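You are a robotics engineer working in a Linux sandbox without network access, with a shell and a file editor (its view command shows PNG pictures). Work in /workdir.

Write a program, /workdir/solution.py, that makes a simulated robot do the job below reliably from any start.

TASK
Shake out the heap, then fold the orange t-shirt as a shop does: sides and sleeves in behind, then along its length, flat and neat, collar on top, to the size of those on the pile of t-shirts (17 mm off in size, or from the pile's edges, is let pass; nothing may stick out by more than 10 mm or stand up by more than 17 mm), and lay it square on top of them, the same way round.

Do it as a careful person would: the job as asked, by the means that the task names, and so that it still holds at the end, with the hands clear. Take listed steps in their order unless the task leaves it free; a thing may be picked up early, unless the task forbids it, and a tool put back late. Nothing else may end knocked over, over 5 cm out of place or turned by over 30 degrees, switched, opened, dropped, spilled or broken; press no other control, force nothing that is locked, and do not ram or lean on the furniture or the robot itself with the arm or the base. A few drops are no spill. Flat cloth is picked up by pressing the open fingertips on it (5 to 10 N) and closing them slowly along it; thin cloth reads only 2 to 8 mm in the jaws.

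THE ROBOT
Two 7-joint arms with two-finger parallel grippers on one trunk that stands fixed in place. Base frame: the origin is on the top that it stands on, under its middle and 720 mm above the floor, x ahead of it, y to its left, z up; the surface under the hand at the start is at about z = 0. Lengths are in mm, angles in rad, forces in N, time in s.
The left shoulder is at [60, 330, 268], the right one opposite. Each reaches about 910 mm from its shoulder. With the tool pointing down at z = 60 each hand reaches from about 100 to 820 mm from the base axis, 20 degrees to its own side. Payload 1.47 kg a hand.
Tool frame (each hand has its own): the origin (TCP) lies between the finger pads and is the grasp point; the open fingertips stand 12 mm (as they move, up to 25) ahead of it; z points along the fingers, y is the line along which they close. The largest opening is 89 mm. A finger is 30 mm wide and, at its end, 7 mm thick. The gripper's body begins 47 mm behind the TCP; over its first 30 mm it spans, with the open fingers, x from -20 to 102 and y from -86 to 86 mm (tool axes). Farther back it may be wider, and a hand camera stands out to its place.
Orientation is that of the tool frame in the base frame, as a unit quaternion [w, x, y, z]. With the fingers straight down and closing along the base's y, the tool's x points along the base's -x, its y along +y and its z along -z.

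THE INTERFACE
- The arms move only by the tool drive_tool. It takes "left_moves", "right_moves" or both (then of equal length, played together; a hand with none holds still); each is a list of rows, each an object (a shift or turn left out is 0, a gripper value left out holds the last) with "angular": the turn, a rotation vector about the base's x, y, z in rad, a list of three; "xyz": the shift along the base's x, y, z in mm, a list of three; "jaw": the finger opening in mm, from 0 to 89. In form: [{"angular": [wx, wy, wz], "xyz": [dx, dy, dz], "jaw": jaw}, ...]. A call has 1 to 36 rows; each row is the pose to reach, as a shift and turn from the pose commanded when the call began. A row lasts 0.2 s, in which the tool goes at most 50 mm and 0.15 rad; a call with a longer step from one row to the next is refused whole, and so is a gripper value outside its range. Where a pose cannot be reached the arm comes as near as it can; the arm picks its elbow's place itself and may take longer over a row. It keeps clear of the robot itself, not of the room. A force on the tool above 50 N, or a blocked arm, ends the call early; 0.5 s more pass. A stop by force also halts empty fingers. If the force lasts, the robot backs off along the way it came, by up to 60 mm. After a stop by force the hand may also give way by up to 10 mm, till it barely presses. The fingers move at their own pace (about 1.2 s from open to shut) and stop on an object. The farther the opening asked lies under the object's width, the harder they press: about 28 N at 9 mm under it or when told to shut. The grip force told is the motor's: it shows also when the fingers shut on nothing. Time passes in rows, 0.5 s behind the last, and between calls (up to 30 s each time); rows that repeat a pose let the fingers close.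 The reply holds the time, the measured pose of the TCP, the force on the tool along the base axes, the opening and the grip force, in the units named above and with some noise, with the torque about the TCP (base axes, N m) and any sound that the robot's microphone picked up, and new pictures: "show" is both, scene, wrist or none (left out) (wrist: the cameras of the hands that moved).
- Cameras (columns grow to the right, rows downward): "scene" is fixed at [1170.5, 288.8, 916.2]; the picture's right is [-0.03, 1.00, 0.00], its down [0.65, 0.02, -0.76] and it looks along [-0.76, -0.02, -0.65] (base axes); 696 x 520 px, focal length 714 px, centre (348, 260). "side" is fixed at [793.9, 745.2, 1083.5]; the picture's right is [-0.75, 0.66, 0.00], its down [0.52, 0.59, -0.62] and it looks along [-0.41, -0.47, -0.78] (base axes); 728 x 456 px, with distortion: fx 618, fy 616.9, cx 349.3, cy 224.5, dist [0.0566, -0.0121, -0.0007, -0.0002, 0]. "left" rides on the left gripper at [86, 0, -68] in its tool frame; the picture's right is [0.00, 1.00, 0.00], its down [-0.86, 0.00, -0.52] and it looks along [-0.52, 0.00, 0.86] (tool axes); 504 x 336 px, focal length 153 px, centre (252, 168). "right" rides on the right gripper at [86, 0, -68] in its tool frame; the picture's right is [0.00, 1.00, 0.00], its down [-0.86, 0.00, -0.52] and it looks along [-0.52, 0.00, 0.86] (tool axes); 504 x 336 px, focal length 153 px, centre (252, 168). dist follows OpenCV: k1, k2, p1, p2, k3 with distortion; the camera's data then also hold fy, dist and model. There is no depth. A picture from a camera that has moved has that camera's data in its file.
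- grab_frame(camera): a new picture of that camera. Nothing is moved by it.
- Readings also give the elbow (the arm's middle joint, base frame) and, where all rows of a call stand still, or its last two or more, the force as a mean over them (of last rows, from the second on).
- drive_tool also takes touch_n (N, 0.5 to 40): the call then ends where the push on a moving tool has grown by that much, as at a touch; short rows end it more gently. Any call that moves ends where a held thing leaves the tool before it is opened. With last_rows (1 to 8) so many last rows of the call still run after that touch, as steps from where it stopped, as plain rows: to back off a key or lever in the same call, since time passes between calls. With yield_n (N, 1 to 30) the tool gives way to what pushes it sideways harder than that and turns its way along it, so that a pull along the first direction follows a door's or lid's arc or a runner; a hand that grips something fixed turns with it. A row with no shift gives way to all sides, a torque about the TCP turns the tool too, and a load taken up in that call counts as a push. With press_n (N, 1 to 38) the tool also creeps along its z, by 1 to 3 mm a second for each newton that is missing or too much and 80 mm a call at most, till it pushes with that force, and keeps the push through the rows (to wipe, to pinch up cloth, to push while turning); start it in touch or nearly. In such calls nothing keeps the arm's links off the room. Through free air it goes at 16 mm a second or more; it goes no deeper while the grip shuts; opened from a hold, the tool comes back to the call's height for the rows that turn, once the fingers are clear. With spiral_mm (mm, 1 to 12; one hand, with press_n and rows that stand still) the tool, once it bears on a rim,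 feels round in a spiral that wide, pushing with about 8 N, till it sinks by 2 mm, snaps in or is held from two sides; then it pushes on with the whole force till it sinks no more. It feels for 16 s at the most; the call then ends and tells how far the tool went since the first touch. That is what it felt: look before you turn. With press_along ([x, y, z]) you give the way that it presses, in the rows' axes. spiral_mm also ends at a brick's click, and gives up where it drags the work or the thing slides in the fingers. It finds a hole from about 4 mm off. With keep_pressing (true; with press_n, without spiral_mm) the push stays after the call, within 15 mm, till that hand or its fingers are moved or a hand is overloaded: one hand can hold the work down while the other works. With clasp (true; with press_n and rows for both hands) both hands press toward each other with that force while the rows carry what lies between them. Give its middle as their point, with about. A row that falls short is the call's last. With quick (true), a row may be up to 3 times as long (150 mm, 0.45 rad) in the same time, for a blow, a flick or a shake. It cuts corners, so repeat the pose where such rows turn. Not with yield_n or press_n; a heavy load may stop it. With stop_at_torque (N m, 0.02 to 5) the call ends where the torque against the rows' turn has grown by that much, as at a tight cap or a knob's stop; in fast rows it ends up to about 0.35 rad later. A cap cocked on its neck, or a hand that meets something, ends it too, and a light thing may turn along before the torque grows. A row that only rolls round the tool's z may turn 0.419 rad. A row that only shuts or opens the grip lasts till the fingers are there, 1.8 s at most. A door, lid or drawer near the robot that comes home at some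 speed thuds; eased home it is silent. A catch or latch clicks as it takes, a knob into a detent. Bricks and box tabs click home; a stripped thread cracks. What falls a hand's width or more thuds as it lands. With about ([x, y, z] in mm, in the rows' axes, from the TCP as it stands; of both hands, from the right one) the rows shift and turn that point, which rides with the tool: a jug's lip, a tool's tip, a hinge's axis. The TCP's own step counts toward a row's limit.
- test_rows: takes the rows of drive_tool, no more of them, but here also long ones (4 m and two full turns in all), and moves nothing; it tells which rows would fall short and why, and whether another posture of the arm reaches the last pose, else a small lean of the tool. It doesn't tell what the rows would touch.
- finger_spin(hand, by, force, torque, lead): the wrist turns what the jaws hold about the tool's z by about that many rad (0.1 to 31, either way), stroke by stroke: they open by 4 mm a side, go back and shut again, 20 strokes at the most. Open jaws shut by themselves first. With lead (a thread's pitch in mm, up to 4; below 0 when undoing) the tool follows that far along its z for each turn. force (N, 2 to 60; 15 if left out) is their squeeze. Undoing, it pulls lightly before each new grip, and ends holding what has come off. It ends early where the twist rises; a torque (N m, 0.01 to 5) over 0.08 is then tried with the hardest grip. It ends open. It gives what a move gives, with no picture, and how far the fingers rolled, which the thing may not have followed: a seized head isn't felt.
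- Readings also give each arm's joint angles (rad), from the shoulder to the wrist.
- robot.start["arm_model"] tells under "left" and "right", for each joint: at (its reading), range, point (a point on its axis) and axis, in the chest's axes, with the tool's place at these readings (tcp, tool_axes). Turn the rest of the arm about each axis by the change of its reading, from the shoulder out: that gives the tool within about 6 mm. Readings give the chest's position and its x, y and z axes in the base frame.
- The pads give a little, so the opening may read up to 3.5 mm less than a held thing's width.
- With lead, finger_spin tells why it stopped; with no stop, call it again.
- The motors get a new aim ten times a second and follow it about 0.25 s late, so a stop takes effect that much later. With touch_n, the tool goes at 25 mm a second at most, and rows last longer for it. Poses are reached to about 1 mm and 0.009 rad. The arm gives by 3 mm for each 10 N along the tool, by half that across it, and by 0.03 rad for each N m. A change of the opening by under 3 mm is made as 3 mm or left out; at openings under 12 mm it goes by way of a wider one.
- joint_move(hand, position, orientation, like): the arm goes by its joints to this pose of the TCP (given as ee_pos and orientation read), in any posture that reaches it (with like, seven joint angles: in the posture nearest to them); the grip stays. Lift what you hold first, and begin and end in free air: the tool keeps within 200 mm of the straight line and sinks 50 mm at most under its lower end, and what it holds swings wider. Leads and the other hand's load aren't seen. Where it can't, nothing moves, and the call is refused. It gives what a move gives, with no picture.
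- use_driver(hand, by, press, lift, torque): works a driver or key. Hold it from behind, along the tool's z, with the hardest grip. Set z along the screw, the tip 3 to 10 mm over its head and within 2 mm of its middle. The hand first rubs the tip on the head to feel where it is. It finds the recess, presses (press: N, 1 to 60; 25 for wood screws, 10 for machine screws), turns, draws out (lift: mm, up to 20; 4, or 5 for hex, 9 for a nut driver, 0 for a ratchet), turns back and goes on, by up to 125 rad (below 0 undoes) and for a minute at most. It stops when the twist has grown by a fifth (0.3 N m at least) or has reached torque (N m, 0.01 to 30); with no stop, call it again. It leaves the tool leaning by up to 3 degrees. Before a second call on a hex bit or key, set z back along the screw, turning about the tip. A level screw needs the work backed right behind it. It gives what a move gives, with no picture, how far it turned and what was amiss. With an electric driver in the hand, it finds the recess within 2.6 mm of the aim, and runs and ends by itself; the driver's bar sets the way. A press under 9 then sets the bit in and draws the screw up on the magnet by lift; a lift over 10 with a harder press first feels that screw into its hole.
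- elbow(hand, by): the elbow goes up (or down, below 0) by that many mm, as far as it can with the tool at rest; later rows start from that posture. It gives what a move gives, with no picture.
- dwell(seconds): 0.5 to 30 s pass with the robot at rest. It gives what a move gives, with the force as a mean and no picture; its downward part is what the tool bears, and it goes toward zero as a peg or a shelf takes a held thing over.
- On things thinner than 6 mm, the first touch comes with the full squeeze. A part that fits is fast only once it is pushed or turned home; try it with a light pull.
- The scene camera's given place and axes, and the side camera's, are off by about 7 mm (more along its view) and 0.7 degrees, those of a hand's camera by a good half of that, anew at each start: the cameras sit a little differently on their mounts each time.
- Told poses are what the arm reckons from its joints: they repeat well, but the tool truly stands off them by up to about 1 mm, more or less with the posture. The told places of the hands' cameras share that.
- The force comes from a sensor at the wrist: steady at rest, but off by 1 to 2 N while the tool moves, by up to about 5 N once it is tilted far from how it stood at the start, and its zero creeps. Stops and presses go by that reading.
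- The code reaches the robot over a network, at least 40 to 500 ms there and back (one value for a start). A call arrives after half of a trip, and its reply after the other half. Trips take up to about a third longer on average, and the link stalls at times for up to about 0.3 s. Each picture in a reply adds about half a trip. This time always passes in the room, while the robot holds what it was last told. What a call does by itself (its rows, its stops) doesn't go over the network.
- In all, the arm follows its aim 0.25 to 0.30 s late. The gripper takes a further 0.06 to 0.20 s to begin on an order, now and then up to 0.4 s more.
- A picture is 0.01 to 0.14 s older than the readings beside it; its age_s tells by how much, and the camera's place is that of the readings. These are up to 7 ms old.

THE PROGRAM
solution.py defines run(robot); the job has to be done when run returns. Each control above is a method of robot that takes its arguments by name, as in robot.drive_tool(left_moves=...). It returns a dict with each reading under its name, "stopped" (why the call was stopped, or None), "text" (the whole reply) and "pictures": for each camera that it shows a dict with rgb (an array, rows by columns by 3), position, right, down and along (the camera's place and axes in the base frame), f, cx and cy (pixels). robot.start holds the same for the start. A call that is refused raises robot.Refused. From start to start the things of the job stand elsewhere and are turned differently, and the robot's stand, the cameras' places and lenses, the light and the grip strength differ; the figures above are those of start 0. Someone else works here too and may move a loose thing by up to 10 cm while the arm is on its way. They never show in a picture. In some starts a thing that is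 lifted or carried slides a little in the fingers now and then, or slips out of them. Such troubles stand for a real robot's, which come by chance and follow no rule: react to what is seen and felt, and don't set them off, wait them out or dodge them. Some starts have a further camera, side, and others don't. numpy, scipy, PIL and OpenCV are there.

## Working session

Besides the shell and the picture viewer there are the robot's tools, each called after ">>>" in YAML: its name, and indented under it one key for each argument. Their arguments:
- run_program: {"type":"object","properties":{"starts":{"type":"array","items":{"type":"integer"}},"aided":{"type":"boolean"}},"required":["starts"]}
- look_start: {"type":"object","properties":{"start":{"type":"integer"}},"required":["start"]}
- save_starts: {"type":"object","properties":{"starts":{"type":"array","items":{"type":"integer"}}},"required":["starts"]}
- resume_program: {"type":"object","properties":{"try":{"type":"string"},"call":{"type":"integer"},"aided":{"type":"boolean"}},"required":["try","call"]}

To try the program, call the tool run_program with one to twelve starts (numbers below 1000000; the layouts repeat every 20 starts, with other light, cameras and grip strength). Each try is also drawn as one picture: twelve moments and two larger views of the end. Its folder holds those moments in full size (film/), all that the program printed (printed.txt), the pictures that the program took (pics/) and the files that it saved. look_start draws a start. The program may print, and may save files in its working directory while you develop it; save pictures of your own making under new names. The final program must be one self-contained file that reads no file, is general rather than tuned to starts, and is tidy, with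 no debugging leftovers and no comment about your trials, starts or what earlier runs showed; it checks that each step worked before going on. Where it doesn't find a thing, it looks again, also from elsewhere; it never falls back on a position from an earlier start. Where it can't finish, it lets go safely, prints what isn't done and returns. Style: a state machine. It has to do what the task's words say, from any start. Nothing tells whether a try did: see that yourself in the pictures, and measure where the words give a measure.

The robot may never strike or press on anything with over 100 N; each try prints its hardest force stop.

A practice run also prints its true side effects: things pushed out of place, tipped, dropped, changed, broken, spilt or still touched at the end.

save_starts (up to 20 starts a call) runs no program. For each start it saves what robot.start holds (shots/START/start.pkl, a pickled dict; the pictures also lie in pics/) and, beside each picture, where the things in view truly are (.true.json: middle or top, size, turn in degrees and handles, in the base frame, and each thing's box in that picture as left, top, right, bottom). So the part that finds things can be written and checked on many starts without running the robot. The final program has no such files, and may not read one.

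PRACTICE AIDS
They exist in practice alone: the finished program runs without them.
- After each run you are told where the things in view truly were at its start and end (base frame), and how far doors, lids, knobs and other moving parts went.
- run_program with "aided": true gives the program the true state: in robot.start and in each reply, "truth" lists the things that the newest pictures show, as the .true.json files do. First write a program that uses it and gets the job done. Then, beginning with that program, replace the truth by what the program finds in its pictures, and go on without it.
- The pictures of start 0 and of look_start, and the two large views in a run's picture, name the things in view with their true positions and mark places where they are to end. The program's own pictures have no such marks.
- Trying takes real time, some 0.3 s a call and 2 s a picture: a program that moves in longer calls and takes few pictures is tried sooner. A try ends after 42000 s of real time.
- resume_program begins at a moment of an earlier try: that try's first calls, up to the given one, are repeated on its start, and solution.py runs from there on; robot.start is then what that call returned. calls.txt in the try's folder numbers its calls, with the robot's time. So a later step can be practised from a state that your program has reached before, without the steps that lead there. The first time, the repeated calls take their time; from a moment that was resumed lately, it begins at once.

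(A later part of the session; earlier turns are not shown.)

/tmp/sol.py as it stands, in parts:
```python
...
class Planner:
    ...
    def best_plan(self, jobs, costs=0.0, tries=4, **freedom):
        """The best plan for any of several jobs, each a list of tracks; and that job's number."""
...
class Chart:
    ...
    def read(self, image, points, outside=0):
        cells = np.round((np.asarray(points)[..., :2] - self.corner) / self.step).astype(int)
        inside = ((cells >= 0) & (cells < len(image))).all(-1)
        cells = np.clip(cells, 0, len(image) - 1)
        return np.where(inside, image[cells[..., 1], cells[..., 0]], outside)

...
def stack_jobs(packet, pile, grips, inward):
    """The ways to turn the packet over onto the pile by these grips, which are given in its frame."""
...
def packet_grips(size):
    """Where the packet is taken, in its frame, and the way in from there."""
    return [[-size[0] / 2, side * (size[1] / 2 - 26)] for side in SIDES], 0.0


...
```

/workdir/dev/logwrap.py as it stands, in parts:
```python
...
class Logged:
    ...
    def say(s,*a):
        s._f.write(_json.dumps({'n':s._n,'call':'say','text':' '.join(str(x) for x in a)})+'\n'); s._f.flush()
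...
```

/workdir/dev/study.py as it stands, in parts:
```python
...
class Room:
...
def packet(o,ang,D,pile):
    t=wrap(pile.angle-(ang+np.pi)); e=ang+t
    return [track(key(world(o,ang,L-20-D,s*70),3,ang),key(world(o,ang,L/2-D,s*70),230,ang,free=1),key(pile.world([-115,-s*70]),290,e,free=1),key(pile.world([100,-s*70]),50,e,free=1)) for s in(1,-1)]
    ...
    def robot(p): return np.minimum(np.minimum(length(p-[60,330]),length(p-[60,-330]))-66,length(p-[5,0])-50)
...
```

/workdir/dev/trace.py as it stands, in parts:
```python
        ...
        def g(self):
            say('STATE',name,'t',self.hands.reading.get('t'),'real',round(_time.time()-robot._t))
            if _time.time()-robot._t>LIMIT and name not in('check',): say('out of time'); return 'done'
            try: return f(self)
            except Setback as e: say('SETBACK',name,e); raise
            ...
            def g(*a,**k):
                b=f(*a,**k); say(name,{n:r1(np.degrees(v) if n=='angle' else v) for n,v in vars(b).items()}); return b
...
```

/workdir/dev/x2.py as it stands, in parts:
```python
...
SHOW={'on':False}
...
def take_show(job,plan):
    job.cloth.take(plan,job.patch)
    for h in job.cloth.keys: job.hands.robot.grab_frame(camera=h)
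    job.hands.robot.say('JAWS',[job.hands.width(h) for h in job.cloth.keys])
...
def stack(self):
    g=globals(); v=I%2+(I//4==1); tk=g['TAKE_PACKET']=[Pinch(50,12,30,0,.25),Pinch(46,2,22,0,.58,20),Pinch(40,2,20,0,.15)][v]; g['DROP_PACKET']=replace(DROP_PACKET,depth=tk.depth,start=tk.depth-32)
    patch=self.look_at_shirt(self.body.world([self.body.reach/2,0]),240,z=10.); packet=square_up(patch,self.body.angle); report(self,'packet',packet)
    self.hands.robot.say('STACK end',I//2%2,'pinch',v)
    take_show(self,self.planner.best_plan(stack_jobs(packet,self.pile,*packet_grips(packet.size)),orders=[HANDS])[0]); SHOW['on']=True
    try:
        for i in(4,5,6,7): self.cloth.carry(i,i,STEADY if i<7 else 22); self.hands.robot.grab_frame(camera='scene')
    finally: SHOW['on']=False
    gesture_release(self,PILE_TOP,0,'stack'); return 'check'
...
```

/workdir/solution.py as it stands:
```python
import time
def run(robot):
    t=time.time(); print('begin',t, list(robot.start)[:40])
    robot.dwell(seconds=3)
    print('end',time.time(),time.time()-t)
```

```bash
cd /workdir; cat src/e_move.py src/f_shape.py src/g_paths.py
```

```text
# ---------------------------------------------------------------- moving

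FAST, STEADY, SLOW = 48.0, 32.0, 16.0     # mm in a row
WIDE = 89.0
PRESS = 7.0
HOVER = 130.0
CAMERA_PLACE = np.array([86.0, 0.0, -68.0])                          # of a hand's camera, in the tool frame
CAMERA_AXES = np.array([[0, 1, 0], [-0.86, 0, -0.52], [-0.52, 0, 0.86]])    # its right, down and along


class Hands:
    """The two hands: their readings, paths of rows, and travel through free air."""

    def __init__(self, robot, planner):
        self.robot, self.planner, self.reading = robot, planner, dict(robot.start)
        self.force_zero = {hand: np.zeros(3) for hand in HANDS}

    def joints(self, hand):
        return np.array(self.reading[hand + "_joint angles"], float)

    def width(self, hand):
        return float(self.reading[hand + "_width"])

    def force(self, hand):
        return np.array(self.reading[hand + "_wrist_force"], float) - self.force_zero[hand]

    def pose(self, hand):
        """The pose that the hand is told to hold: where it presses, a little below where it is."""
        w, x, y, z = self.reading[hand + "_orientation"]
        give = max(self.force(hand)[2] - 1.0, 0.0) / 2.2
        return np.array(self.reading[hand + "_ee_pos"], float) - give * UP, Rotation.from_quat([x, y, z, w]).as_matrix()

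    def fingertips(self, hand):
        position, turn = self.pose(hand)
        return position + TIP * turn[:, 2] - corner_drop(turn, self.width(hand)) * UP

    def drive(self, rows, **options):
        """One call of rows; returns why it was stopped, if it was."""
        try:
            reply = self.robot.drive_tool(**{hand + "_moves": moves for hand, moves in rows.items()}, **options)
        except self.robot.Refused as refusal:
            raise Setback(f"a move was refused ({refusal})")
        self.reading.update(reply)
        return reply["stopped"]

    def set_jaws(self, opening, hands=HANDS):
        hands = [hand for hand in hands if abs(self.width(hand) - opening) > 3.5]
        if hands:
            self.drive({hand: [{"jaw": float(opening)}] for hand in hands})

    def _leg(self, hand, start, end, count):
        """Poses from the key start, or from where the hand is, to the key end."""
        arm = self.planner.arms[hand]
        if start is not None:
            return tool_poses(arm, np.linspace(start, end, count + 1))
        (position, turn), (last_position, last_turn) = self.pose(hand), tool_poses(arm, end)
        shares = np.linspace(0, 1, count + 1)[:, None]
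        return (position + shares * (last_position - position),
                rotation_matrices(shares * rotation_vectors(last_turn @ turn.T)) @ turn)

    def follow(self, keys, paces, **options):
        """Takes the hands through their keys, each at its pace; returns why it was stopped."""
        rows, most_turn = {hand: [] for hand in keys}, 0.4 if options.get("quick") else 0.135
        for i, pace in enumerate(np.broadcast_to(paces, len(next(iter(keys.values()))))):
            for count in range(1, 200):
                legs = {hand: self._leg(hand, k[i - 1] if i else None, k[i], count) for hand, k in keys.items()}
                if all(length(np.diff(p, axis=0)).max() <= pace
                       and length(rotation_vectors(r[1:] @ np.swapaxes(r[:-1], 1, 2))).max() <= most_turn for p, r in legs.values()):
                    break
            for hand, (positions, turns) in legs.items():
                rows[hand] += [(position, turn, keys[hand][i, 7]) for position, turn in zip(positions[1:], turns[1:])]
        origins = {hand: self.pose(hand) for hand in keys}
        for first in range(0, len(rows[next(iter(keys))]), 36):
            call = {hand: [] for hand in keys}
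            for hand, (origin, facing) in list(origins.items()):
                for position, turn, jaw in rows[hand][first:first + 36]:
                    call[hand].append({"xyz": (position - origin).tolist(), "jaw": float(jaw),
                                       "angular": rotation_vectors(turn @ facing.T).tolist()})
                    origins[hand] = position, turn
            stopped = self.drive(call, **options)
            if stopped:
                return stopped
        return None

    def shake(self, swing, times, hands=HANDS):
        rows = [{"xyz": [float(v) for v in swing]}, {"xyz": [0.0, 0.0, 0.0]}] * times
        return self.drive({hand: rows for hand in hands}, quick=True)

    def press(self, hands):
        """Presses the open fingertips on the cloth."""
        for _ in range(5):
            light = [hand for hand in hands if not 4.5 < self.force(hand)[2] < 12]
            if not light:
                return
            self.drive({hand: [{}] * 3 for hand in light}, press_n=PRESS, press_along=[0.0, 0.0, -1.0])
        raise Setback("the fingertips find nothing to press on")

    def rise(self, height):
        """Takes hands that are lower than this straight up."""
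        lifts = {hand: height - self.fingertips(hand)[2] for hand in HANDS if self.fingertips(hand)[2] < height - 15}
        if lifts:
            shares = np.linspace(0, 1, int(max(lifts.values()) / FAST) + 2)[1:]
            self.drive({hand: [{"xyz": [0.0, 0.0, float(lift * share)]} for share in shares] for hand, lift in lifts.items()})

    def way_to(self, goals):
        return self.planner.route({hand: self.joints(hand) for hand in HANDS}, goals)

    def travel(self, goals):
        """Takes the empty hands through free air to these postures."""
        legs, margin = self.way_to(goals)
        if margin < TIGHTEST:
            raise Setback("the arms have no clear way")
        for hand, posture in legs:
            self._joint_move(hand, posture)
        self.force_zero = {hand: np.array(self.reading[hand + "_wrist_force"], float) for hand in HANDS}

    def _joint_move(self, hand, posture, splits=2):
        (position,), (turn,) = self.planner.arms[hand].pose(posture[None])
        x, y, z, w = Rotation.from_matrix(turn).as_quat()
        try:
            reply = self.robot.joint_move(hand=hand, position=position.tolist(), like=posture.tolist(),
                                          orientation=[float(v) for v in (w, x, y, z)])
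        except self.robot.Refused as refusal:
            if not splits:
                raise Setback(f"the {hand} arm can't get there ({refusal})")
            self._joint_move(hand, (self.joints(hand) + posture) / 2, splits - 1)
            return self._joint_move(hand, posture, splits - 1)
        self.reading.update(reply)
        if reply["stopped"] or length(self.pose(hand)[0] - position) > 15:
            raise Setback(f"the {hand} arm did not arrive ({reply['stopped']})")


class Eyes:
    """Takes pictures from suitable places and keeps what is known of the room."""

    def __init__(self, robot, hands, planner):
        self.robot, self.hands, self.planner = robot, hands, planner
        self.room = None

    def snap(self, hand):
        view = View(self.robot.grab_frame(camera=hand)["pictures"][hand])
        if self.room is not None:
            self.room.add(hand, view)
        return view

    def survey(self):
        """Looks all round from above; learns the room and returns the views."""
        self.hands.rise(400)
        self.hands.set_jaws(WIDE)
        views, self.room = [], None
        for turn, pitch in ((-1.4, 0.0), (1.3, 0.15), (-0.5, 0.55), (0.3, 0.4)):
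            self.hands.travel({hand: self.planner.posture(hand, self.planner.lookout(hand, turn=turn, pitch=pitch)[None])[0]
                               for hand in HANDS})
            views += [(hand, self.snap(hand)) for hand in HANDS]
        self.room = self.planner.room = Room(views)
        return [view for _, view in views[::-1]]

    def look(self, centre, size):
        """Views of a spot: first from straight above it, then from where the other hand waits."""
        height, back = np.clip(0.75 * size + 150, 300, 520), max(0.5 * size - 130, 0) + 25
        facings, pitches, backs = (part.ravel() for part in np.meshgrid(np.arange(8) * np.pi / 4, (0.55, 0.25), (back, back + 130)))
        keys = key(centre - backs[:, None] * direction(facings), height - 124, facings - np.pi / 2, pitch=pitches, free=1)
        rim = at_height(centre + (0.55 * size + 20) * direction(np.arange(12) * np.pi / 6), 0)

        def merit(plan):
            (hand,) = plan.keys
            (position,), (turn,) = self.planner.arms[hand].pose(plan.starts[hand][None])
            camera = position + turn @ CAMERA_PLACE
            right, down, along = CAMERA_AXES @ turn.T @ (rim - camera).T
            cut_off = np.max([np.abs(right) - 1.5 * along, -down - along, down - 0.3 * along], 0).clip(0).max()
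            return (worth(plan.margin) - 0.5 * cut_off - 0.1 * length(camera[:2] - centre)
                    - 3 * np.abs(plan.starts[hand][[2, 4, 6]]).sum())

        plans = [plan for options in self.planner.options([keys[:, None]], turns=(0.0,)) for plan in options]
        plan = self.reachable(sorted(plans, key=merit, reverse=True)[:4])
        self.hands.travel(plan.starts)
        self.hands.set_jaws(WIDE)
        (hand,) = plan.keys
        return [self.snap(hand), self.snap(other_hand(hand))]

    def reachable(self, plans):
        for plan in plans:
            if plan.margin >= TIGHTEST and self.hands.way_to(plan.starts)[1] >= TIGHTEST:
                return plan
        raise Setback("no hand gets above the spot to look at")

# ---------------------------------------------------------------- the shirt's shape

BODY_WIDTH, BODY_LENGTH = 318.0, 440.0
SIDES = (1, -1)          # to the left and to the right of a frame


def sharp_corners(patch, arm=30.0, step=3.0):
    """The points at which the outline turns outward sharply."""
    ring = ndimage.gaussian_filter1d(patch.outline.astype(float), 1.5, axis=0, mode="wrap")
    along = np.concatenate([[0], np.cumsum(length(np.diff(ring, axis=0)))])
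    ring = np.stack([np.interp(np.arange(0, along[-1], step), along, part) for part in ring.T], 1)
    count = int(arm / step)
    turn = wrap(heading(np.roll(ring, -count, 0) - ring) - heading(ring - np.roll(ring, count, 0)))
    turn *= np.sign(turn.sum())
    return ring[(turn == ndimage.maximum_filter1d(turn, 2 * count + 1, mode="wrap")) & (turn > 0.6)]


def way_in(patch, tip):
    """The heading from a tip into the cloth."""
    near = patch.chart.points[patch.mask]
    return heading(near[length(near - tip) < 45].mean(0) - tip)


def tip_pairs(patch):
    """Pairs of tips that lie far apart, the farthest first."""
    hull = cv2.convexHull(patch.outline.astype(np.float32))[:, 0].astype(float)
    pairs = []
    for a, b in sorted(itertools.combinations(hull, 2), key=lambda pair: -length(pair[0] - pair[1])):
        if all(min(length(a - c) + length(b - d), length(a - d) + length(b - c)) > 90 for c, d in pairs):
            pairs.append((a, b))
    return np.array(pairs[:4])


def grid(aheads, lefts):
    return np.stack(np.meshgrid(aheads, lefts), -1).reshape(-1, 2)


def find_hems(patch):
    """Straight edges as long as the hem with square corners: (likeness, frame that points into the cloth)."""
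    found = []
    for a, b in itertools.permutations(sharp_corners(patch), 2):
        half = length(b - a) / 2
        if not 0.8 < 2 * half / BODY_WIDTH < 1.1:
            continue
        frame = Frame((a + b) / 2, heading(left_of(b - a)))
        across, along = np.linspace(12 - half, half - 12, 24), np.arange(10, 150, 10.0)
        filled, before = (patch.covers(frame.world(grid(ahead, across))).mean() for ahead in (along + 4, [-16.0]))
        beside = [patch.covers(frame.world(grid(along, [side * (half + 18)]))).mean() for side in SIDES]
        crooked = np.percentile(np.abs(np.nan_to_num(patch.extent(frame, across, 0, -1), nan=50)), 85) / 80
        likeness = filled - before - crooked - 0.3 * min(beside) - 0.15 * max(beside) - abs(2 * half / BODY_WIDTH - 0.98)
        if likeness > 0.55:
            found.append((likeness, frame))
    return sorted(found, key=lambda hem: -hem[0])


def hem_grips(patch, frame, inset=20.0):
    """Points on the hem, a finger's width from its left and right ends."""
    ends = [np.nanmedian(patch.extent(frame, [14, 22, 30], 1, side)) - side * inset for side in SIDES]
    grips = np.array([[np.nanmedian(patch.extent(frame, end + np.array([-8, 0, 8]), 0, -1)), end] for end in ends])
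    if not np.isfinite(grips).all():
        raise Setback("the hem's corners are not to be seen")
    return frame.world(grips)


@dataclass
class Body(Frame):
    """The shirt lying lengthwise; the origin is the middle of the hem and ahead is toward the collar."""
    width: float = BODY_WIDTH
    reach: float = BODY_LENGTH
    waviness: float = 0.0


def fit_body(patch, frame, sides=SIDES, width=None):
    """Sets the frame by the body's side edges, or by one of them and the body's width, and by the hem."""
    stations = np.linspace(40, 240, 21)
    for _ in range(2):
        edges = [patch.extent(frame, stations, 1, side) for side in sides]
        offsets, slopes = np.transpose([fit_line(stations, edge) for edge in edges])
        waviness = np.nanpercentile(np.abs(edges - offsets[:, None] - slopes[:, None] * stations), 90)
        if len(sides) == 2:
            width = offsets[0] - offsets[1] + (slopes[0] - slopes[1]) * stations.mean()
        frame = Frame(frame.world([0, np.mean(offsets - np.array(sides) * width / 2)]), frame.angle + np.arctan(slopes.mean()))
        frame = Frame(frame.world([np.nanmedian(patch.extent(frame, np.linspace(-75, 75, 15), 0, -1)), 0]), frame.angle)
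    reach = np.nanpercentile(patch.extent(frame, np.linspace(-65, 65, 27), 0, 1), 90)
    return Body(frame.origin, frame.angle, width, reach, waviness)


def sleeve_end(patch, body, side):
    """The outermost stretch of the sleeve that is as wide as a finger, in the body's frame."""
    stations = np.arange(0.55 * body.reach, body.reach + 40, 3.0)
    out = ndimage.median_filter(np.nan_to_num(side * patch.extent(body, stations, 1, side)), 9, mode="nearest")
    station = stations[out > out.max() - 5].mean()
    return np.array([station, side * np.interp(station, stations, out)])


def lies_open(patch, body):
    return (abs(body.width / BODY_WIDTH - 1) < 0.06 and abs(body.reach / BODY_LENGTH - 1) < 0.06 and body.waviness < 7
            and all(side * sleeve_end(patch, body, side)[1] > body.width / 2 + 15 for side in SIDES))


def has_moved(patch, view):
    """Whether the view shows bare table where the shirt was seen to lie."""
    inner = cv2.erode(patch.mask.astype(np.uint8), patch.chart.disc(9)) > 0
    bare = view.sample(view.table, view.project(at_height(patch.chart.points, 3.0))) > 0.5
    return (patch.chart.opened(bare & inner, 2).sum() * patch.chart.step ** 2) > 1200

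# ---------------------------------------------------------------- paths for handling cloth
# Every track begins with the four keys that take an edge and ends with the four that let it go.

GIVE = 3.2               # how far below a surface the hand aims so as to press on it
FOLDED_WIDTH = 183.0
FOLD_ALLOWANCE = 6.0     # the cloth that the rounding of a fold takes up
TIPS_HANG, TIPS_SPAN = 300.0, 390.0    # of a shirt that is held by its sleeves
SHAKE_HEIGHT = 520.0
DRAGS = (0.0, 70.0, 140.0, 200.0)
HEM_SHORT = 16.0         # the hem is laid this far short of the neck's points, level with the shoulders


@dataclass(frozen=True)
class Pinch:
    """How an edge is taken or let go. The jaws meet at depth inside it; the open hand comes down with its
    middle at start and first slides on by tuck. With a lean, the outer finger is the lower one."""
    opening: float
    start: float
    depth: float
    height: float
    lean: float = 0.0
    tuck: float = 0.0

    def keys(self, edge, inward, base=0.0, free=0.0):
        down, slid, shut = (key(edge + inside * direction(inward), base + self.height - GIVE, inward, self.lean, 0.0, free, opening)
                            for inside, opening in ((self.start, self.opening), (self.start + self.tuck, self.opening), (self.depth, 0)))
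        return [key(down[..., :2], base + HOVER, inward, self.lean / 2, 0.0, 1.0, self.opening), down, slid, shut]

    def release_keys(self, edge, inward, closing, base):
        """The keys in reverse, with the hand facing the way that is nearest to closing."""
        half_turns = np.pi * np.round((closing - inward) / np.pi)
        return [turned(keys, half_turns) for keys in self.keys(edge, inward, base + GIVE, free=1)[::-1]]


TAKE_TIP = Pinch(44, 28, 28, 4)
TAKE_EDGE = Pinch(36, 8, 24, 2.5)
TAKE_STRIP = Pinch(42, 10, 28, 1, 0.1)
TAKE_PACKET = Pinch(50, 12, 30, 0, 0.25)
DROP_TIP = Pinch(36, 0, 0, PILE_TOP + 18)
DROP_EDGE = Pinch(28, 6, 24, 0, 0.45, 6)
DROP_STRIP = Pinch(30, 8, 28, 0, 0.45, 6)
DROP_PACKET = Pinch(40, 0, 30, 0, 0.45, 20)


def fold_track(take, drop, edge, line, base, drawn=None, over=0.0):
    """An edge is taken, drawn out to where it would lie if all were flat, and folded over about a point of the line."""
    inward, drawn = heading(line - edge), edge if drawn is None else drawn
    ahead, flap = direction(inward), length(line - drawn)[..., None]
    height = 0.9 * (flap[..., 0] + over - take.depth) + 5
    return track(*take.keys(edge, inward), key(drawn + take.depth * ahead, 12 + length(drawn - edge) / 7, inward),
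                 key(line + over * ahead, height, inward, free=np.clip(height / 150, 0, 1)),
                 *drop.release_keys(line + (flap - FOLD_ALLOWANCE) * ahead, inward + np.pi, inward, base))


def hang_tracks(take, drop, edges, inwards, toward, goals, trailing, hang, lead, base=0.0, way=0):
    """Lifts cloth by one grip, or by two (the left hand's first), till it hangs, and lays it down again so that
    it trails from the goals. One hand lays it the other side up, and turns by way whole turns more than it must."""
    if len(edges) == 2:
        before, after = (wrap(heading(pair[0] - pair[1]) - np.pi / 2) for pair in (edges, goals))
        turn = after - before
    else:
        turn = wrap(trailing + np.pi - inwards[0]) + 2 * np.pi * way
    taken = [take.keys(edge, inward) for edge, inward in zip(edges, inwards)]
    lifted = [keys[-1][..., :2] + 0.5 * hang * direction(toward) for keys in taken]
    run_up = [goal + (hang + drop.depth + lead) * direction(trailing) for goal in goals]
    middle = (np.mean(lifted, 0) + np.mean(run_up, 0) + np.mean(goals, 0)) / 3
    tracks = []
    for keys, inward, goal, up, begin in zip(taken, inwards, goals, lifted, run_up):
        first, last = up - np.mean(lifted, 0), begin - np.mean(run_up, 0)
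        midway = (length(first) + length(last))[..., None] / 2 * direction(heading(first) + turn / 2)
        tracks.append(track(*keys, key(up, 0.75 * hang, inward, free=1),
                            key(middle + midway, base + 1.1 * hang + 50, inward + turn / 2, free=1),
                            key(begin, base + hang + 5, inward + turn, free=1),
                            *drop.release_keys(goal, trailing, inward + turn, base)))
    return tracks


def tips_tracks(tips, inwards, place, span=TIPS_SPAN):
    """From two tips of the heap to a lay that leaves the hem at the place's origin."""
    goals = place.world([TIPS_HANG, span / 2]), place.world([TIPS_HANG, -span / 2])
    swap = goals[0][..., 1:] < goals[1][..., 1:]
    goals = np.where(swap, goals[1], goals[0]), np.where(swap, goals[0], goals[1])
    tracks = hang_tracks(TAKE_TIP, DROP_TIP, tips, inwards, heading(place.origin - np.mean(tips, 0)), goals,
                         place.angle + np.pi, TIPS_HANG, 20)
    for keys in tracks:
        keys[..., 4, :3] = keys[..., 3, :3] + 220 * UP
        keys[..., 5, 2] = SHAKE_HEIGHT
        keys[..., 7:, 3:7] = keys[..., 6:7, 3:7]
    return tracks


def hem_tracks(grips, inward, place, sides):
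    """From the hem's corners (the left hand's first) to a lay with these on the given sides of the place."""
    half = length(grips[0] - grips[1]) / 2
    return hang_tracks(TAKE_EDGE, DROP_EDGE, grips, (inward, inward), inward,
                       [place.world([0, side * half]) for side in sides], place.angle, BODY_LENGTH - TAKE_EDGE.depth, 20)


def flap_track(body, edge, line):
    """Folds a point of a side edge over the line; both are given in the body's frame."""
    return fold_track(TAKE_EDGE, DROP_EDGE, body.world(edge), body.world([edge[0], line]), 6)


def hem_over_tracks(strip, hems, reach, drag):
    """Folds the two points of the hem, given in the strip's frame, up to the shoulders."""
    return [fold_track(TAKE_STRIP, DROP_STRIP, strip.world([a, b]), strip.world([(a + reach - HEM_SHORT + FOLD_ALLOWANCE) / 2 - drag, b]),
                       14, strip.world([a - drag, b])) for a, b in hems]


def stack_jobs(packet, pile, grips, inward):
    """The ways to turn the packet over onto the pile by these grips, which are given in its frame."""
    jobs = []
    for order, way in ([(grips, 0), (grips[::-1], 0)] if len(grips) == 2 else [(grips, way) for way in (0, -1, 1)]):
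        jobs.append(hang_tracks(TAKE_PACKET, DROP_PACKET, [packet.world(grip) for grip in order], [packet.angle + inward] * len(order),
                                packet.angle + inward, [pile.world(np.multiply(grip, [1, -1])) for grip in order],
                                pile.angle + inward, packet.size[0] - TAKE_PACKET.depth, 10, PILE_TOP, way))
    return jobs


def packet_grips(size):
    """Where the packet is taken, in its frame, and the way in from there."""
    return [[-size[0] / 2, side * (size[1] / 2 - 26)] for side in SIDES], 0.0


class Places:
    """Rates the places on the table where the shirt might lie, as frames at the middle of its hem."""

    def __init__(self, planner):
        self.planner, self.folding = planner, None
        x, y, angle = np.meshgrid(np.arange(160, 560, 15.0), np.arange(-330, 331, 15.0), np.radians(np.arange(0, 360, 6.0)))
        self.all = Frame(np.stack([x.ravel(), y.ravel()], 1), angle.ravel())

    def _intrusions(self, places, points):
        """How far these points of the shirt lie on the pile, beyond the table, and against the robot."""
        feet = [(arm.shoulder[:2], 66) for arm in self.planner.arms.values()] + [(np.array([5.0, 0.0]), 50)]
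        ahead, left, worst = places.ahead, places.left, -np.inf
        for a, b in points:
            at = places.origin + a * ahead + b * left
            robot = np.max([radius - length(at - centre) for centre, radius in feet], 0)
            worst = np.maximum(worst, [-self.planner.pile.distance(at), self.planner.room.table.distance(at), robot])
        return worst

    def _shortlist(self, reach, parts, count):
        """The places at which the parts (points, room that they need, weights) lie best; and what they cost."""
        places = Frame(self.all.origin - reach / 2 * self.all.ahead, self.all.angle)
        cost = sum(np.array(weights) @ np.maximum(self._intrusions(places, points) + room, 0) for points, room, weights in parts)
        chosen, crowded = [], cost.copy()
        for _ in range(count):
            chosen.append(np.argmin(crowded))
            apart = np.hypot(length(self.all.origin - self.all.origin[chosen[-1]]), 200 * wrap(places.angle - places.angle[chosen[-1]]))
            crowded += 25 * np.exp(-(apart / 40) ** 2) + 1e3 * (apart == 0)
        return Frame(places.origin[chosen], places.angle[chosen]), cost[chosen]

    def _choose(self, places, batches, turns):
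        """The best place and its plan, from batches of (tracks for all places, their costs)."""
        jobs = [job for tracks, _ in batches for job in zip(*tracks)]
        costs = np.concatenate([cost for _, cost in batches])
        rough = np.concatenate([self.planner.promises(tracks, orders=[HANDS], turns=turns) for tracks, _ in batches])
        few = np.argsort(costs - rough)[:6]
        plan, best = self.planner.best_plan([jobs[i] for i in few], costs[few], orders=[HANDS], turns=turns)
        place = few[best] % len(places.angle)
        return Frame(places.origin[place], places.angle[place]), plan

    def plan_shaking(self, tips, inwards):
        """The right hand rather takes the tip that lies more to the right and, of two in line, the farther one."""
        places, costs = self.for_shaking()
        batches = [(tips_tracks(tips[::order], inwards[::order], places), costs - 15 * order * unit(tips[0] - tips[1]) @ direction(1.8))
                   for order in (1, -1)]
        return self._choose(places, batches, np.array([0, 1, 0.5, -0.5]) * np.pi)

    def plan_spreading(self, grips, inward, face_up):
        """Lays the shirt face down at a place for folding; grips are the hem's left and right corners."""
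        self.folding = self.folding or self.for_folding()
        places, costs = self.folding
        sides = np.array(SIDES) * (-1 if face_up else 1)
        return self._choose(places, [(hem_tracks(grips[::order], inward, places, sides[::order]), costs) for order in (1, -1)], (0.0, np.pi))

    def for_shaking(self):
        """Places at which the shirt can trail from its sleeves and be taken up by its hem."""
        half = BODY_WIDTH / 2
        places, cost = self._shortlist(TIPS_HANG, [
            (grid([-25, 30, 60], [-half - 10, -80, 0, 80, half + 10]), 15, (1, 1, 1)),
            (grid(np.linspace(60, TIPS_HANG, 5), np.linspace(-half, half, 5)), 0, (0.7, 0.3, 0.5)),
            (grid([TIPS_HANG], [-TIPS_SPAN / 2, TIPS_SPAN / 2]), 10, (0.3, 0.3, 1))], 60)
        taking = [track(*TAKE_EDGE.keys(places.world([20, side * (half - 20)]), places.angle)) for side in SIDES]
        return places, cost - self.planner.promises(taking)

    def for_folding(self):
        """Places at which the shirt can be laid out, folded and taken to the pile."""
        half, line, along = BODY_WIDTH / 2, FOLDED_WIDTH / 2, np.linspace(0, BODY_LENGTH, 12)
        flap_grips = np.array([[50, half], [315, half + 65]])
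        places, cost = self._shortlist(BODY_LENGTH, [
            (grid(along, [-line, -30, 30, line]), 8, (1, 1, 1)),
            (grid(0.95 * along, [-half, half]), 0, (0.25, 0.25, 1)),
            (np.vstack([flap_grips, flap_grips * [1, -1]]), 12, (1, 1, 1)),
            (grid([300, 360, 420], [-225, 225]), 0, (0.15, 0.15, 0.2))], 70)
        scores = []
        for side in SIDES:
            scores.append(self.planner.promises([flap_track(places, grip * [1, side], side * line) for grip in flap_grips]))
        scores.append(np.max([self.length_scores(places, BODY_LENGTH, drag) for drag in DRAGS], 0))
        return places, cost - np.minimum(scores, 8).sum(0)

    def length_scores(self, strips, reach, drag):
        """How well strips at these places are drawn back by drag, folded along their length and stacked."""
        size = np.array([(reach + HEM_SHORT) / 2, FOLDED_WIDTH])
        packet = Box(strips.world([reach - drag - size[0] / 2, 0]), strips.angle, size)
        hems = [[0.0, side * (FOLDED_WIDTH / 2 - 20)] for side in SIDES]
        stacking = np.max([self.planner.promises(job, orders=[HANDS])
                           for job in stack_jobs(packet, self.planner.pile, *packet_grips(size))], 0)
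        beside = grid(np.array([0, 80, 160]) - drag, [-FOLDED_WIDTH / 2, FOLDED_WIDTH / 2])
        return (np.minimum(self.planner.promises(hem_over_tracks(strips, hems, reach, drag)), stacking) - 0.03 * drag
                - np.array([1, 0.3, 1]) @ np.maximum(self._intrusions(strips, beside), 0))
```

```bash
cd /workdir; cat src/h_job.py dev/xlib.py dev/logwrap.py dev/build.sh dev/head.py dev/trace.py dev/whyhook.py
```

```text
# ---------------------------------------------------------------- handling cloth

HOLDING = 0.6            # the least opening that means cloth in the jaws


class Handling:
    """Carries out planned tracks: takes the cloth, carries it and lets it go."""

    def __init__(self, hands, eyes):
        self.hands, self.eyes = hands, eyes
        self.keys = {}

    def holds(self):
        return all(HOLDING < self.hands.width(hand) < 34 for hand in self.keys)

    def _go(self, pick, paces, **options):
        return self.hands.follow({hand: np.array(pick(keys)) for hand, keys in self.keys.items()}, paces, **options)

    def take(self, plan, patch):
        """Presses the fingertips on the cloth, closes them along it and lifts it a little."""
        if plan.margin < TIGHTEST:
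            raise Setback("the hands have no room to take the shirt there")
        self.keys = {hand: keys.copy() for hand, keys in plan.keys.items()}
        self.hands.travel(plan.starts)
        if any(has_moved(patch, self.eyes.snap(hand)) for hand in self.keys):
            raise Setback("the shirt has been moved")
        if self._go(lambda k: [raised(k[1], 22), raised(k[1], 8), k[1]], (STEADY, 8, 4)):
            raise Setback("a hand met something on its way down")
        self.hands.press(self.keys)
        for hand, keys in self.keys.items():
            keys[1:4, 2] += self.hands.fingertips(hand)[2] - keys[1, 2]

        def closing(k):
            steps = np.linspace(k[2], k[3], 5)
            steps[1:4, 7] = np.maximum(steps[1:4, 7], 13)
            return [*steps, k[3], k[3], raised(k[3], 4), raised(k[3], 22)]

        self._go(closing, 10)
        if not self.holds():
            self._go(lambda k: [raised(k[3], GIVE), raised(k[2], GIVE), raised(k[1], GIVE), k[0]], (10, 4, 8, STEADY))
            raise Setback("the fingers did not catch the cloth")

    def carry(self, first, last, paces):
        """Goes through these keys of the track; tells whether the cloth is still in every hand."""
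        while first <= last:
            stopped = self._go(lambda k: k[first:last + 1], np.atleast_1d(paces)[first - last - 1:])
            if not stopped:
                break
            if "left the tool" not in stopped:
                raise Setback(f"a hand was stopped ({stopped})")
            hand, keys = next(iter(self.keys.items()))
            here, legs = self.hands.fingertips(hand), keys[first - 1:last + 1, :3]
            first += int(np.argmin(length(legs[:-1] - here) + length(legs[1:] - here) - length(np.diff(legs, axis=0))))
        return self.holds()

    def spread(self, index, slack=10.0, most=420.0):
        """Draws the hands apart till the cloth between them is taut, and keeps that span for the rest of the track."""
        def set_span(span):
            left, right = (self.keys[hand][index:, :2] for hand in HANDS)
            apart = unit(left - right) * (span - length(left[0] - right[0])) / 2
            left += apart
            right -= apart

        set_span(most)
        self._go(lambda k: [k[index]], 5, touch_n=3)
        span = length(self.hands.fingertips("left") - self.hands.fingertips("right")) - slack
        set_span(span)
        self._go(lambda k: [k[index]], STEADY)
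        return span

    def release(self):
        held = self.holds()
        self._go(lambda k: [k[-3], k[-3], k[-2], raised(k[-2], 30), k[-1]], (3, FAST, 12, 15, FAST))
        self.keys = {}
        if not held:
            raise Setback("the shirt slipped from the fingers")

    def let_go(self):
        """Lowers whatever the hands still hold, opens them and takes them up."""
        holding = [hand for hand in self.keys if HOLDING < self.hands.width(hand) < 34]
        self.keys = {}
        if holding:
            drops = {hand: max(self.hands.fingertips(hand)[2] - PILE_TOP - 30, 0) for hand in holding}
            shares = np.linspace(0, 1, int(max(drops.values()) / FAST) + 2)[1:]
            self.hands.drive({hand: [{"xyz": [0.0, 0.0, -float(drop * share)]} for share in shares] for hand, drop in drops.items()})
            self.hands.set_jaws(50, holding)
        self.hands.rise(HOVER + 30)


# ---------------------------------------------------------------- the job

class Job:
    """The state machine. Each state looks, acts on what it sees, and names the next state."""

    def __init__(self, robot):
        self.planner = Planner(robot.start)
        self.hands = Hands(robot, self.planner)
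        self.eyes = Eyes(robot, self.hands, self.planner)
        self.cloth = Handling(self.hands, self.eyes)
        self.places = Places(self.planner)
        self.pile = self.patch = self.hem = self.body = None
        self.shakes = self.spreads = 0
        self.folds = {side: 0 for side in SIDES}

    def run(self):
        state, setbacks = "survey", 0
        while state != "done":
            try:
                state = getattr(self, state)()
            except Setback as setback:
                print(f"{state}: {setback}")
                self.cloth.let_go()
                setbacks += 1
                if setbacks > 5:
                    return
                state = {"shake_out": "inspect", "spread": "inspect"}.get(state, state)
        self.hands.travel({hand: self.planner.rests[hand][0] for hand in HANDS})

    def look_at_pile(self, near):
        for _ in range(2):
            pile = find_pile(self.eyes.look(near, 240)[0], near)
            if pile is not None and length(pile.origin - near) < 40:
                self.pile = pile
                self.planner.pile = Box(pile.origin, pile.angle, pile.size + 20, PILE_TOP)
                return
            near = near if pile is None else pile.origin
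        raise Setback("the pile is not to be seen")

    def look_at_shirt(self, centre=None, size=None, z=3.0):
        """Looks from straight above, and once more if the shirt is not where it was expected."""
        for _ in range(3):
            if centre is None:
                low, high = self.patch.outline.min(0), self.patch.outline.max(0)
                centre, size = (low + high) / 2, (high - low).max()
            patch = find_shirt(self.eyes.look(centre, size), self.eyes.room.table, self.pile, centre, z=z)
            if patch is None:
                raise Setback("the shirt is not to be seen")
            self.patch = patch
            if length(patch.outline - centre).max() < 0.75 * size + 60:
                break
            centre = None
        return self.patch

    def survey(self):
        views = self.eyes.survey()
        chart = Chart([400, 0], 600, 5.0)
        pixels = [view.project(at_height(chart.points, PILE_TOP)) for view in views]
        yellow = sum(view.sample(view.yellow, p) for view, p in zip(views, pixels))
        top = chart.blob(chart.opened((yellow > 1.5) & (self.eyes.room.table.distance(chart.points) < 0), 25))
        if top is None:
            raise Setback("the pile is not to be seen")
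        self.look_at_pile(top.centre)
        self.patch = find_shirt(views, self.eyes.room.table, self.pile, [400, 0], 600, step=3.0)
        if self.patch is None:
            raise Setback("the shirt is not to be seen")
        self.expected = None, None
        return "inspect"

    def inspect(self):
        patch = self.look_at_shirt(*self.expected)
        self.expected = None, None
        hems = find_hems(patch)
        if not hems or not self.shakes:
            return "shake_out"
        self.hem = hems[0][1]
        self.body = fit_body(patch, self.hem)
        if self.spreads and patch.print_area < 800 and self.fit_to_fold(patch, self.body):
            self.folds = {side: 0 for side in SIDES}
            return "fold_sides"
        return "spread"

    def fit_to_fold(self, patch, body):
        return lies_open(patch, body)

    def shake_out(self):
        tips = tip_pairs(self.patch)[0]
        place, plan = self.places.plan_shaking(tips, np.array([way_in(self.patch, tip) for tip in tips]))
        self.cloth.take(plan, self.patch)
        self.expected = place.world([TIPS_HANG / 2, 0]), 450
        self.shake_and_lay(max(length(tips[0] - tips[1]) - 56, 290), 3)
        self.shakes += 1
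        return "inspect"

    def shake_and_lay(self, span, times):
        left, right = (self.cloth.keys[hand][5:, :2] for hand in HANDS)
        apart = unit(left - right) * (span - length(left - right))[:, None] / 2
        left += apart
        right -= apart
        if self.cloth.carry(4, 5, FAST):
            self.cloth.spread(5)
            self.hands.shake([0, 0, -100], times)
        self.cloth.carry(6, 7, (FAST, STEADY))
        self.cloth.release()

    def spread(self):
        grips = hem_grips(self.patch, self.hem)
        place, plan = self.places.plan_spreading(grips, self.hem.angle, self.patch.print_area > 800)
        self.cloth.take(plan, self.patch)
        self.expected = place.world([BODY_LENGTH / 2, 0]), 480
        self.shake_and_lay(length(grips[0] - grips[1]) - 10, 2)
        self.spreads += 1
        return "inspect"

    def fold_sides(self):
        todo = [side for side in SIDES if not self.folds[side]]
        if len(todo) < 2:
            patch = self.look_at_shirt(self.body.world([BODY_LENGTH / 2, 0]), 440, z=5.0)
            if not todo:
                return "fold_length"
            self.body = fit_body(patch, self.body, todo, self.body.width)
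        side = min(todo, key=lambda s: self.pile.distance(self.body.world([BODY_LENGTH / 2, s * BODY_WIDTH / 2])))
        line = side * FOLDED_WIDTH / 2
        stations = np.arange(34, 120, 4.0)
        inside = self.eyes.room.table.distance(self.body.world(grid(stations, [side * self.body.width / 2]))) < -16
        station = stations[np.argmax(inside)]
        edges = [np.array([station, np.nanmedian(self.patch.extent(self.body, station + np.array([-8, 0, 8]), 1, side))]),
                 sleeve_end(self.patch, self.body, side)]
        self.fold([flap_track(self.body, edge, line) for edge in edges])
        self.folds[side] += 1
        return "fold_sides"

    def fold(self, tracks):
        self.cloth.take(self.planner.best_plan([tracks])[0], self.patch)
        self.cloth.carry(4, 6, min(STEADY, length(tracks[-1][6, :2] - tracks[-1][4, :2]) / 9))
        self.cloth.release()

    def fold_length(self):
        strip = fit_body(self.patch, self.body)
        hems = strip.local(hem_grips(self.patch, strip))
        batch = Frame(strip.origin[None], np.array([strip.angle]))
        drag = max(DRAGS, key=lambda d: self.places.length_scores(batch, strip.reach, d)[0])
        self.fold(hem_over_tracks(strip, hems, strip.reach, drag))
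        self.body = Body(strip.world([strip.reach / 2 - drag, 0]), strip.angle, strip.width, strip.reach / 2)
        return "stack"

    def stack(self):
        self.look_at_pile(self.pile.origin)
        patch = self.look_at_shirt(self.body.world([self.body.reach / 2, 0]), 240, z=10.0)
        packet = square_up(patch, self.body.angle)
        jobs = stack_jobs(packet, self.pile, *packet_grips(packet.size))
        self.cloth.take(self.planner.best_plan(jobs, orders=[HANDS])[0], patch)
        self.cloth.carry(4, 7, (STEADY, STEADY, STEADY, 22))
        self.cloth.release()
        return "check"

    def check(self):
        self.look_at_shirt(self.pile.origin, 240, z=PILE_TOP + 10)
        return "done"


def run(robot):
    Job(robot).run()
# ======== experiment helpers
def truth_of(job,cams=('scene','left','right')):
    for c in cams:
        r=job.hands.robot.grab_frame(camera=c)
        for t in r.get('truth') or []:
            if t['name'].startswith('orange'): return t
def report(job,tag,F,t=None):
    t=t or truth_of(job)
    if t is None: job.hands.robot.say('TRUE',tag,'none'); return None
    P=np.array(t['own_corners']+[t['neck']],float); L=np.column_stack([F.local(P),P[:,2]])
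    L=np.vstack([L[:2][np.argsort(-L[:2,1])],L[2:4][np.argsort(-L[2:4,1])],L[4:]])
    job.hands.robot.say('TRUE',tag,np.round(L).astype(int).tolist(),'top',t['top_z'],'open',t['lies_open']); return L
def true_body(t):
    P=np.array(t['own_corners'],float)[:,:2]; o=P[:2].mean(0); n=np.array(t['neck'],float)[:2]
    return Body(o,heading(n-o),length(P[0]-P[1]),length(n-o)+20)
def true_tips(t,F):
    L=F.local(np.array(t['own_corners'],float)[2:]); return dict(zip(SIDES,L[np.argsort(-L[:,1])]))
import json as _json, time as _time, os as _os, re as _re
import numpy as _np
def start_no():
    m=_re.search(r'start(\d+)',_os.getcwd())
    return int(m.group(1)) if m else -1
class Logged:
    """development only: writes every call and reply to log.jsonl"""
    def __init__(s,robot):
        s._r=robot; s.start=robot.start; s.Refused=robot.Refused; s._f=open('log.jsonl','w'); s._t=_time.time(); s._n=0
        s._w('start',{},robot.start)
    def _w(s,name,k,r):
        d={a:b for a,b in r.items() if a!='pictures'}
        d['pics']=list(r.get('pictures') or {})
        s._f.write(_json.dumps({'n':s._n,'call':name,'args':k,'real':round(_time.time()-s._t,1),'r':d},default=lambda o:o.tolist() if hasattr(o,'tolist') else str(o))+'\n'); s._f.flush()
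    def say(s,*a):
        s._f.write(_json.dumps({'n':s._n,'call':'say','text':' '.join(str(x) for x in a)})+'\n'); s._f.flush()
    def __getattr__(s,name):
        f=getattr(s._r,name)
        def g(**k):
            try: r=f(**k)
            except s.Refused as e:
                s._w(name,k,{'refused':str(e)}); raise
            s._n+=1; s._w(name,k,r); return r
        return g
#!/bin/sh
# build.sh out [extra files]
out=$1; shift
cat /workdir/dev/head.py /workdir/src/?_*.py /workdir/dev/logwrap.py /workdir/dev/whyhook.py /workdir/dev/trace.py "$@" > $out
import os as _o
for _k in('OMP_NUM_THREADS','OPENBLAS_NUM_THREADS'): _o.environ[_k]='1'

# ======== development only
import sys as _sys
def _trace(robot):
    say=robot.say
    r1=lambda v:np.round(v,1).tolist() if not isinstance(v,str) else v
    def wrap_state(name):
        f=getattr(Job,name)
        def g(self):
            say('STATE',name,'t',self.hands.reading.get('t'),'real',round(_time.time()-robot._t))
            if _time.time()-robot._t>LIMIT and name not in('check',): say('out of time'); return 'done'
            try: return f(self)
            except Setback as e: say('SETBACK',name,e); raise
        setattr(Job,name,g)
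    for n in STATES: wrap_state(n)
    take=Handling.take
    def take2(self,plan,patch,*a,**k):
        say('PLAN',why(self.hands.planner,plan),'from',[np.round(t[3,:2]).tolist() for t in plan.keys.values()],'to',[np.round(t[-4,:2]).tolist() for t in plan.keys.values()],'lean/pitch',[np.round(t[[3,-4],4:6],2).ravel().tolist() for t in plan.keys.values()])
        return take(self,plan,patch,*a,**k)
    Handling.take=take2
    look=Job.look_at_shirt
    def look2(self,*a,**k):
        p=look(self,*a,**k); np.savez_compressed(f'patch{robot._n:03d}.npz',outline=p.outline,z=k.get('z',3.))
        say('LOOK area',round(p.area),'print',round(p.print_area)); return p
    Job.look_at_shirt=look2
    for name in('fit_body','square_up'):
        def mk(name,f):
            def g(*a,**k):
                b=f(*a,**k); say(name,{n:r1(np.degrees(v) if n=='angle' else v) for n,v in vars(b).items()}); return b
            return g
        globals()[name]=mk(name,globals()[name])
STATES=['survey','inspect','shake_out','spread','fold_sides','fold_length','stack','check']
LIMIT=4200
def variant(s): pass
def run(robot):
    robot=Logged(robot); variant(start_no()); _trace(robot)
    Job(robot).run()

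def why(P,plan):
    out=[]; B={h:P.arms[h].balls(q) for h,q in plan.starts.items()}; K=np.array(list(plan.keys.values())); c=np.maximum(steps_between(K,30.,.13),1)
    for h,k in plan.keys.items():
        m,_,b=P.rate(h,k[None],c); B[h]=b[0]; m=m[0]; at=np.interp(np.arange(len(m)),np.concatenate([[0],np.cumsum(c)]),np.arange(len(c)+1))
        for j,n in enumerate('joint self post table room pile miss'.split()):
            if m[:,j].min()<4: out.append(f'{h[0]}:{n} {m[:,j].min():.0f}@{at[m[:,j].argmin()]:.1f}')
    v=P.between_arms(B)
    if v.min()<4: out.append(f'arms {v.min():.0f}@{at[v.argmin()]:.1f}')
    return f"{plan.margin:.0f}/{plan.cost:.0f} {''.join(h[0] for h in plan.keys)} "+' '.join(out)
```

```bash
cd /workdir; python3 - <<'E'
s=open('dev/x2.py').read()
s=s.replace("""    take_show(self,self.planner.best_plan(stack_jobs(packet,self.pile,*packet_grips(packet.size)),orders=[HANDS])[0]); SHOW['on']=True
""","""    plan=self.planner.best_plan(stack_jobs(packet,self.pile,*packet_grips(packet.size)),orders=[HANDS])[0]
    if plan.margin<TIGHTEST:
        end=1-I//2%2; self.hands.robot.say('STACK other end',end); g['packet_grips']=lambda size:([[size[0]/2-11 if end else -size[0]/2,s*(size[1]/2-22)] for s in SIDES],np.pi*end)
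        plan=self.planner.best_plan(stack_jobs(packet,self.pile,*packet_grips(packet.size)),orders=[HANDS])[0]
    take_show(self,plan); SHOW['on']=True
""")
open('dev/x2.py','w').write(s)
E
dev/build.sh solution.py dev/xlib.py dev/x2.py; python3 -c "import ast;ast.parse(open('solution.py').read())"
```

```text
(no output)
```

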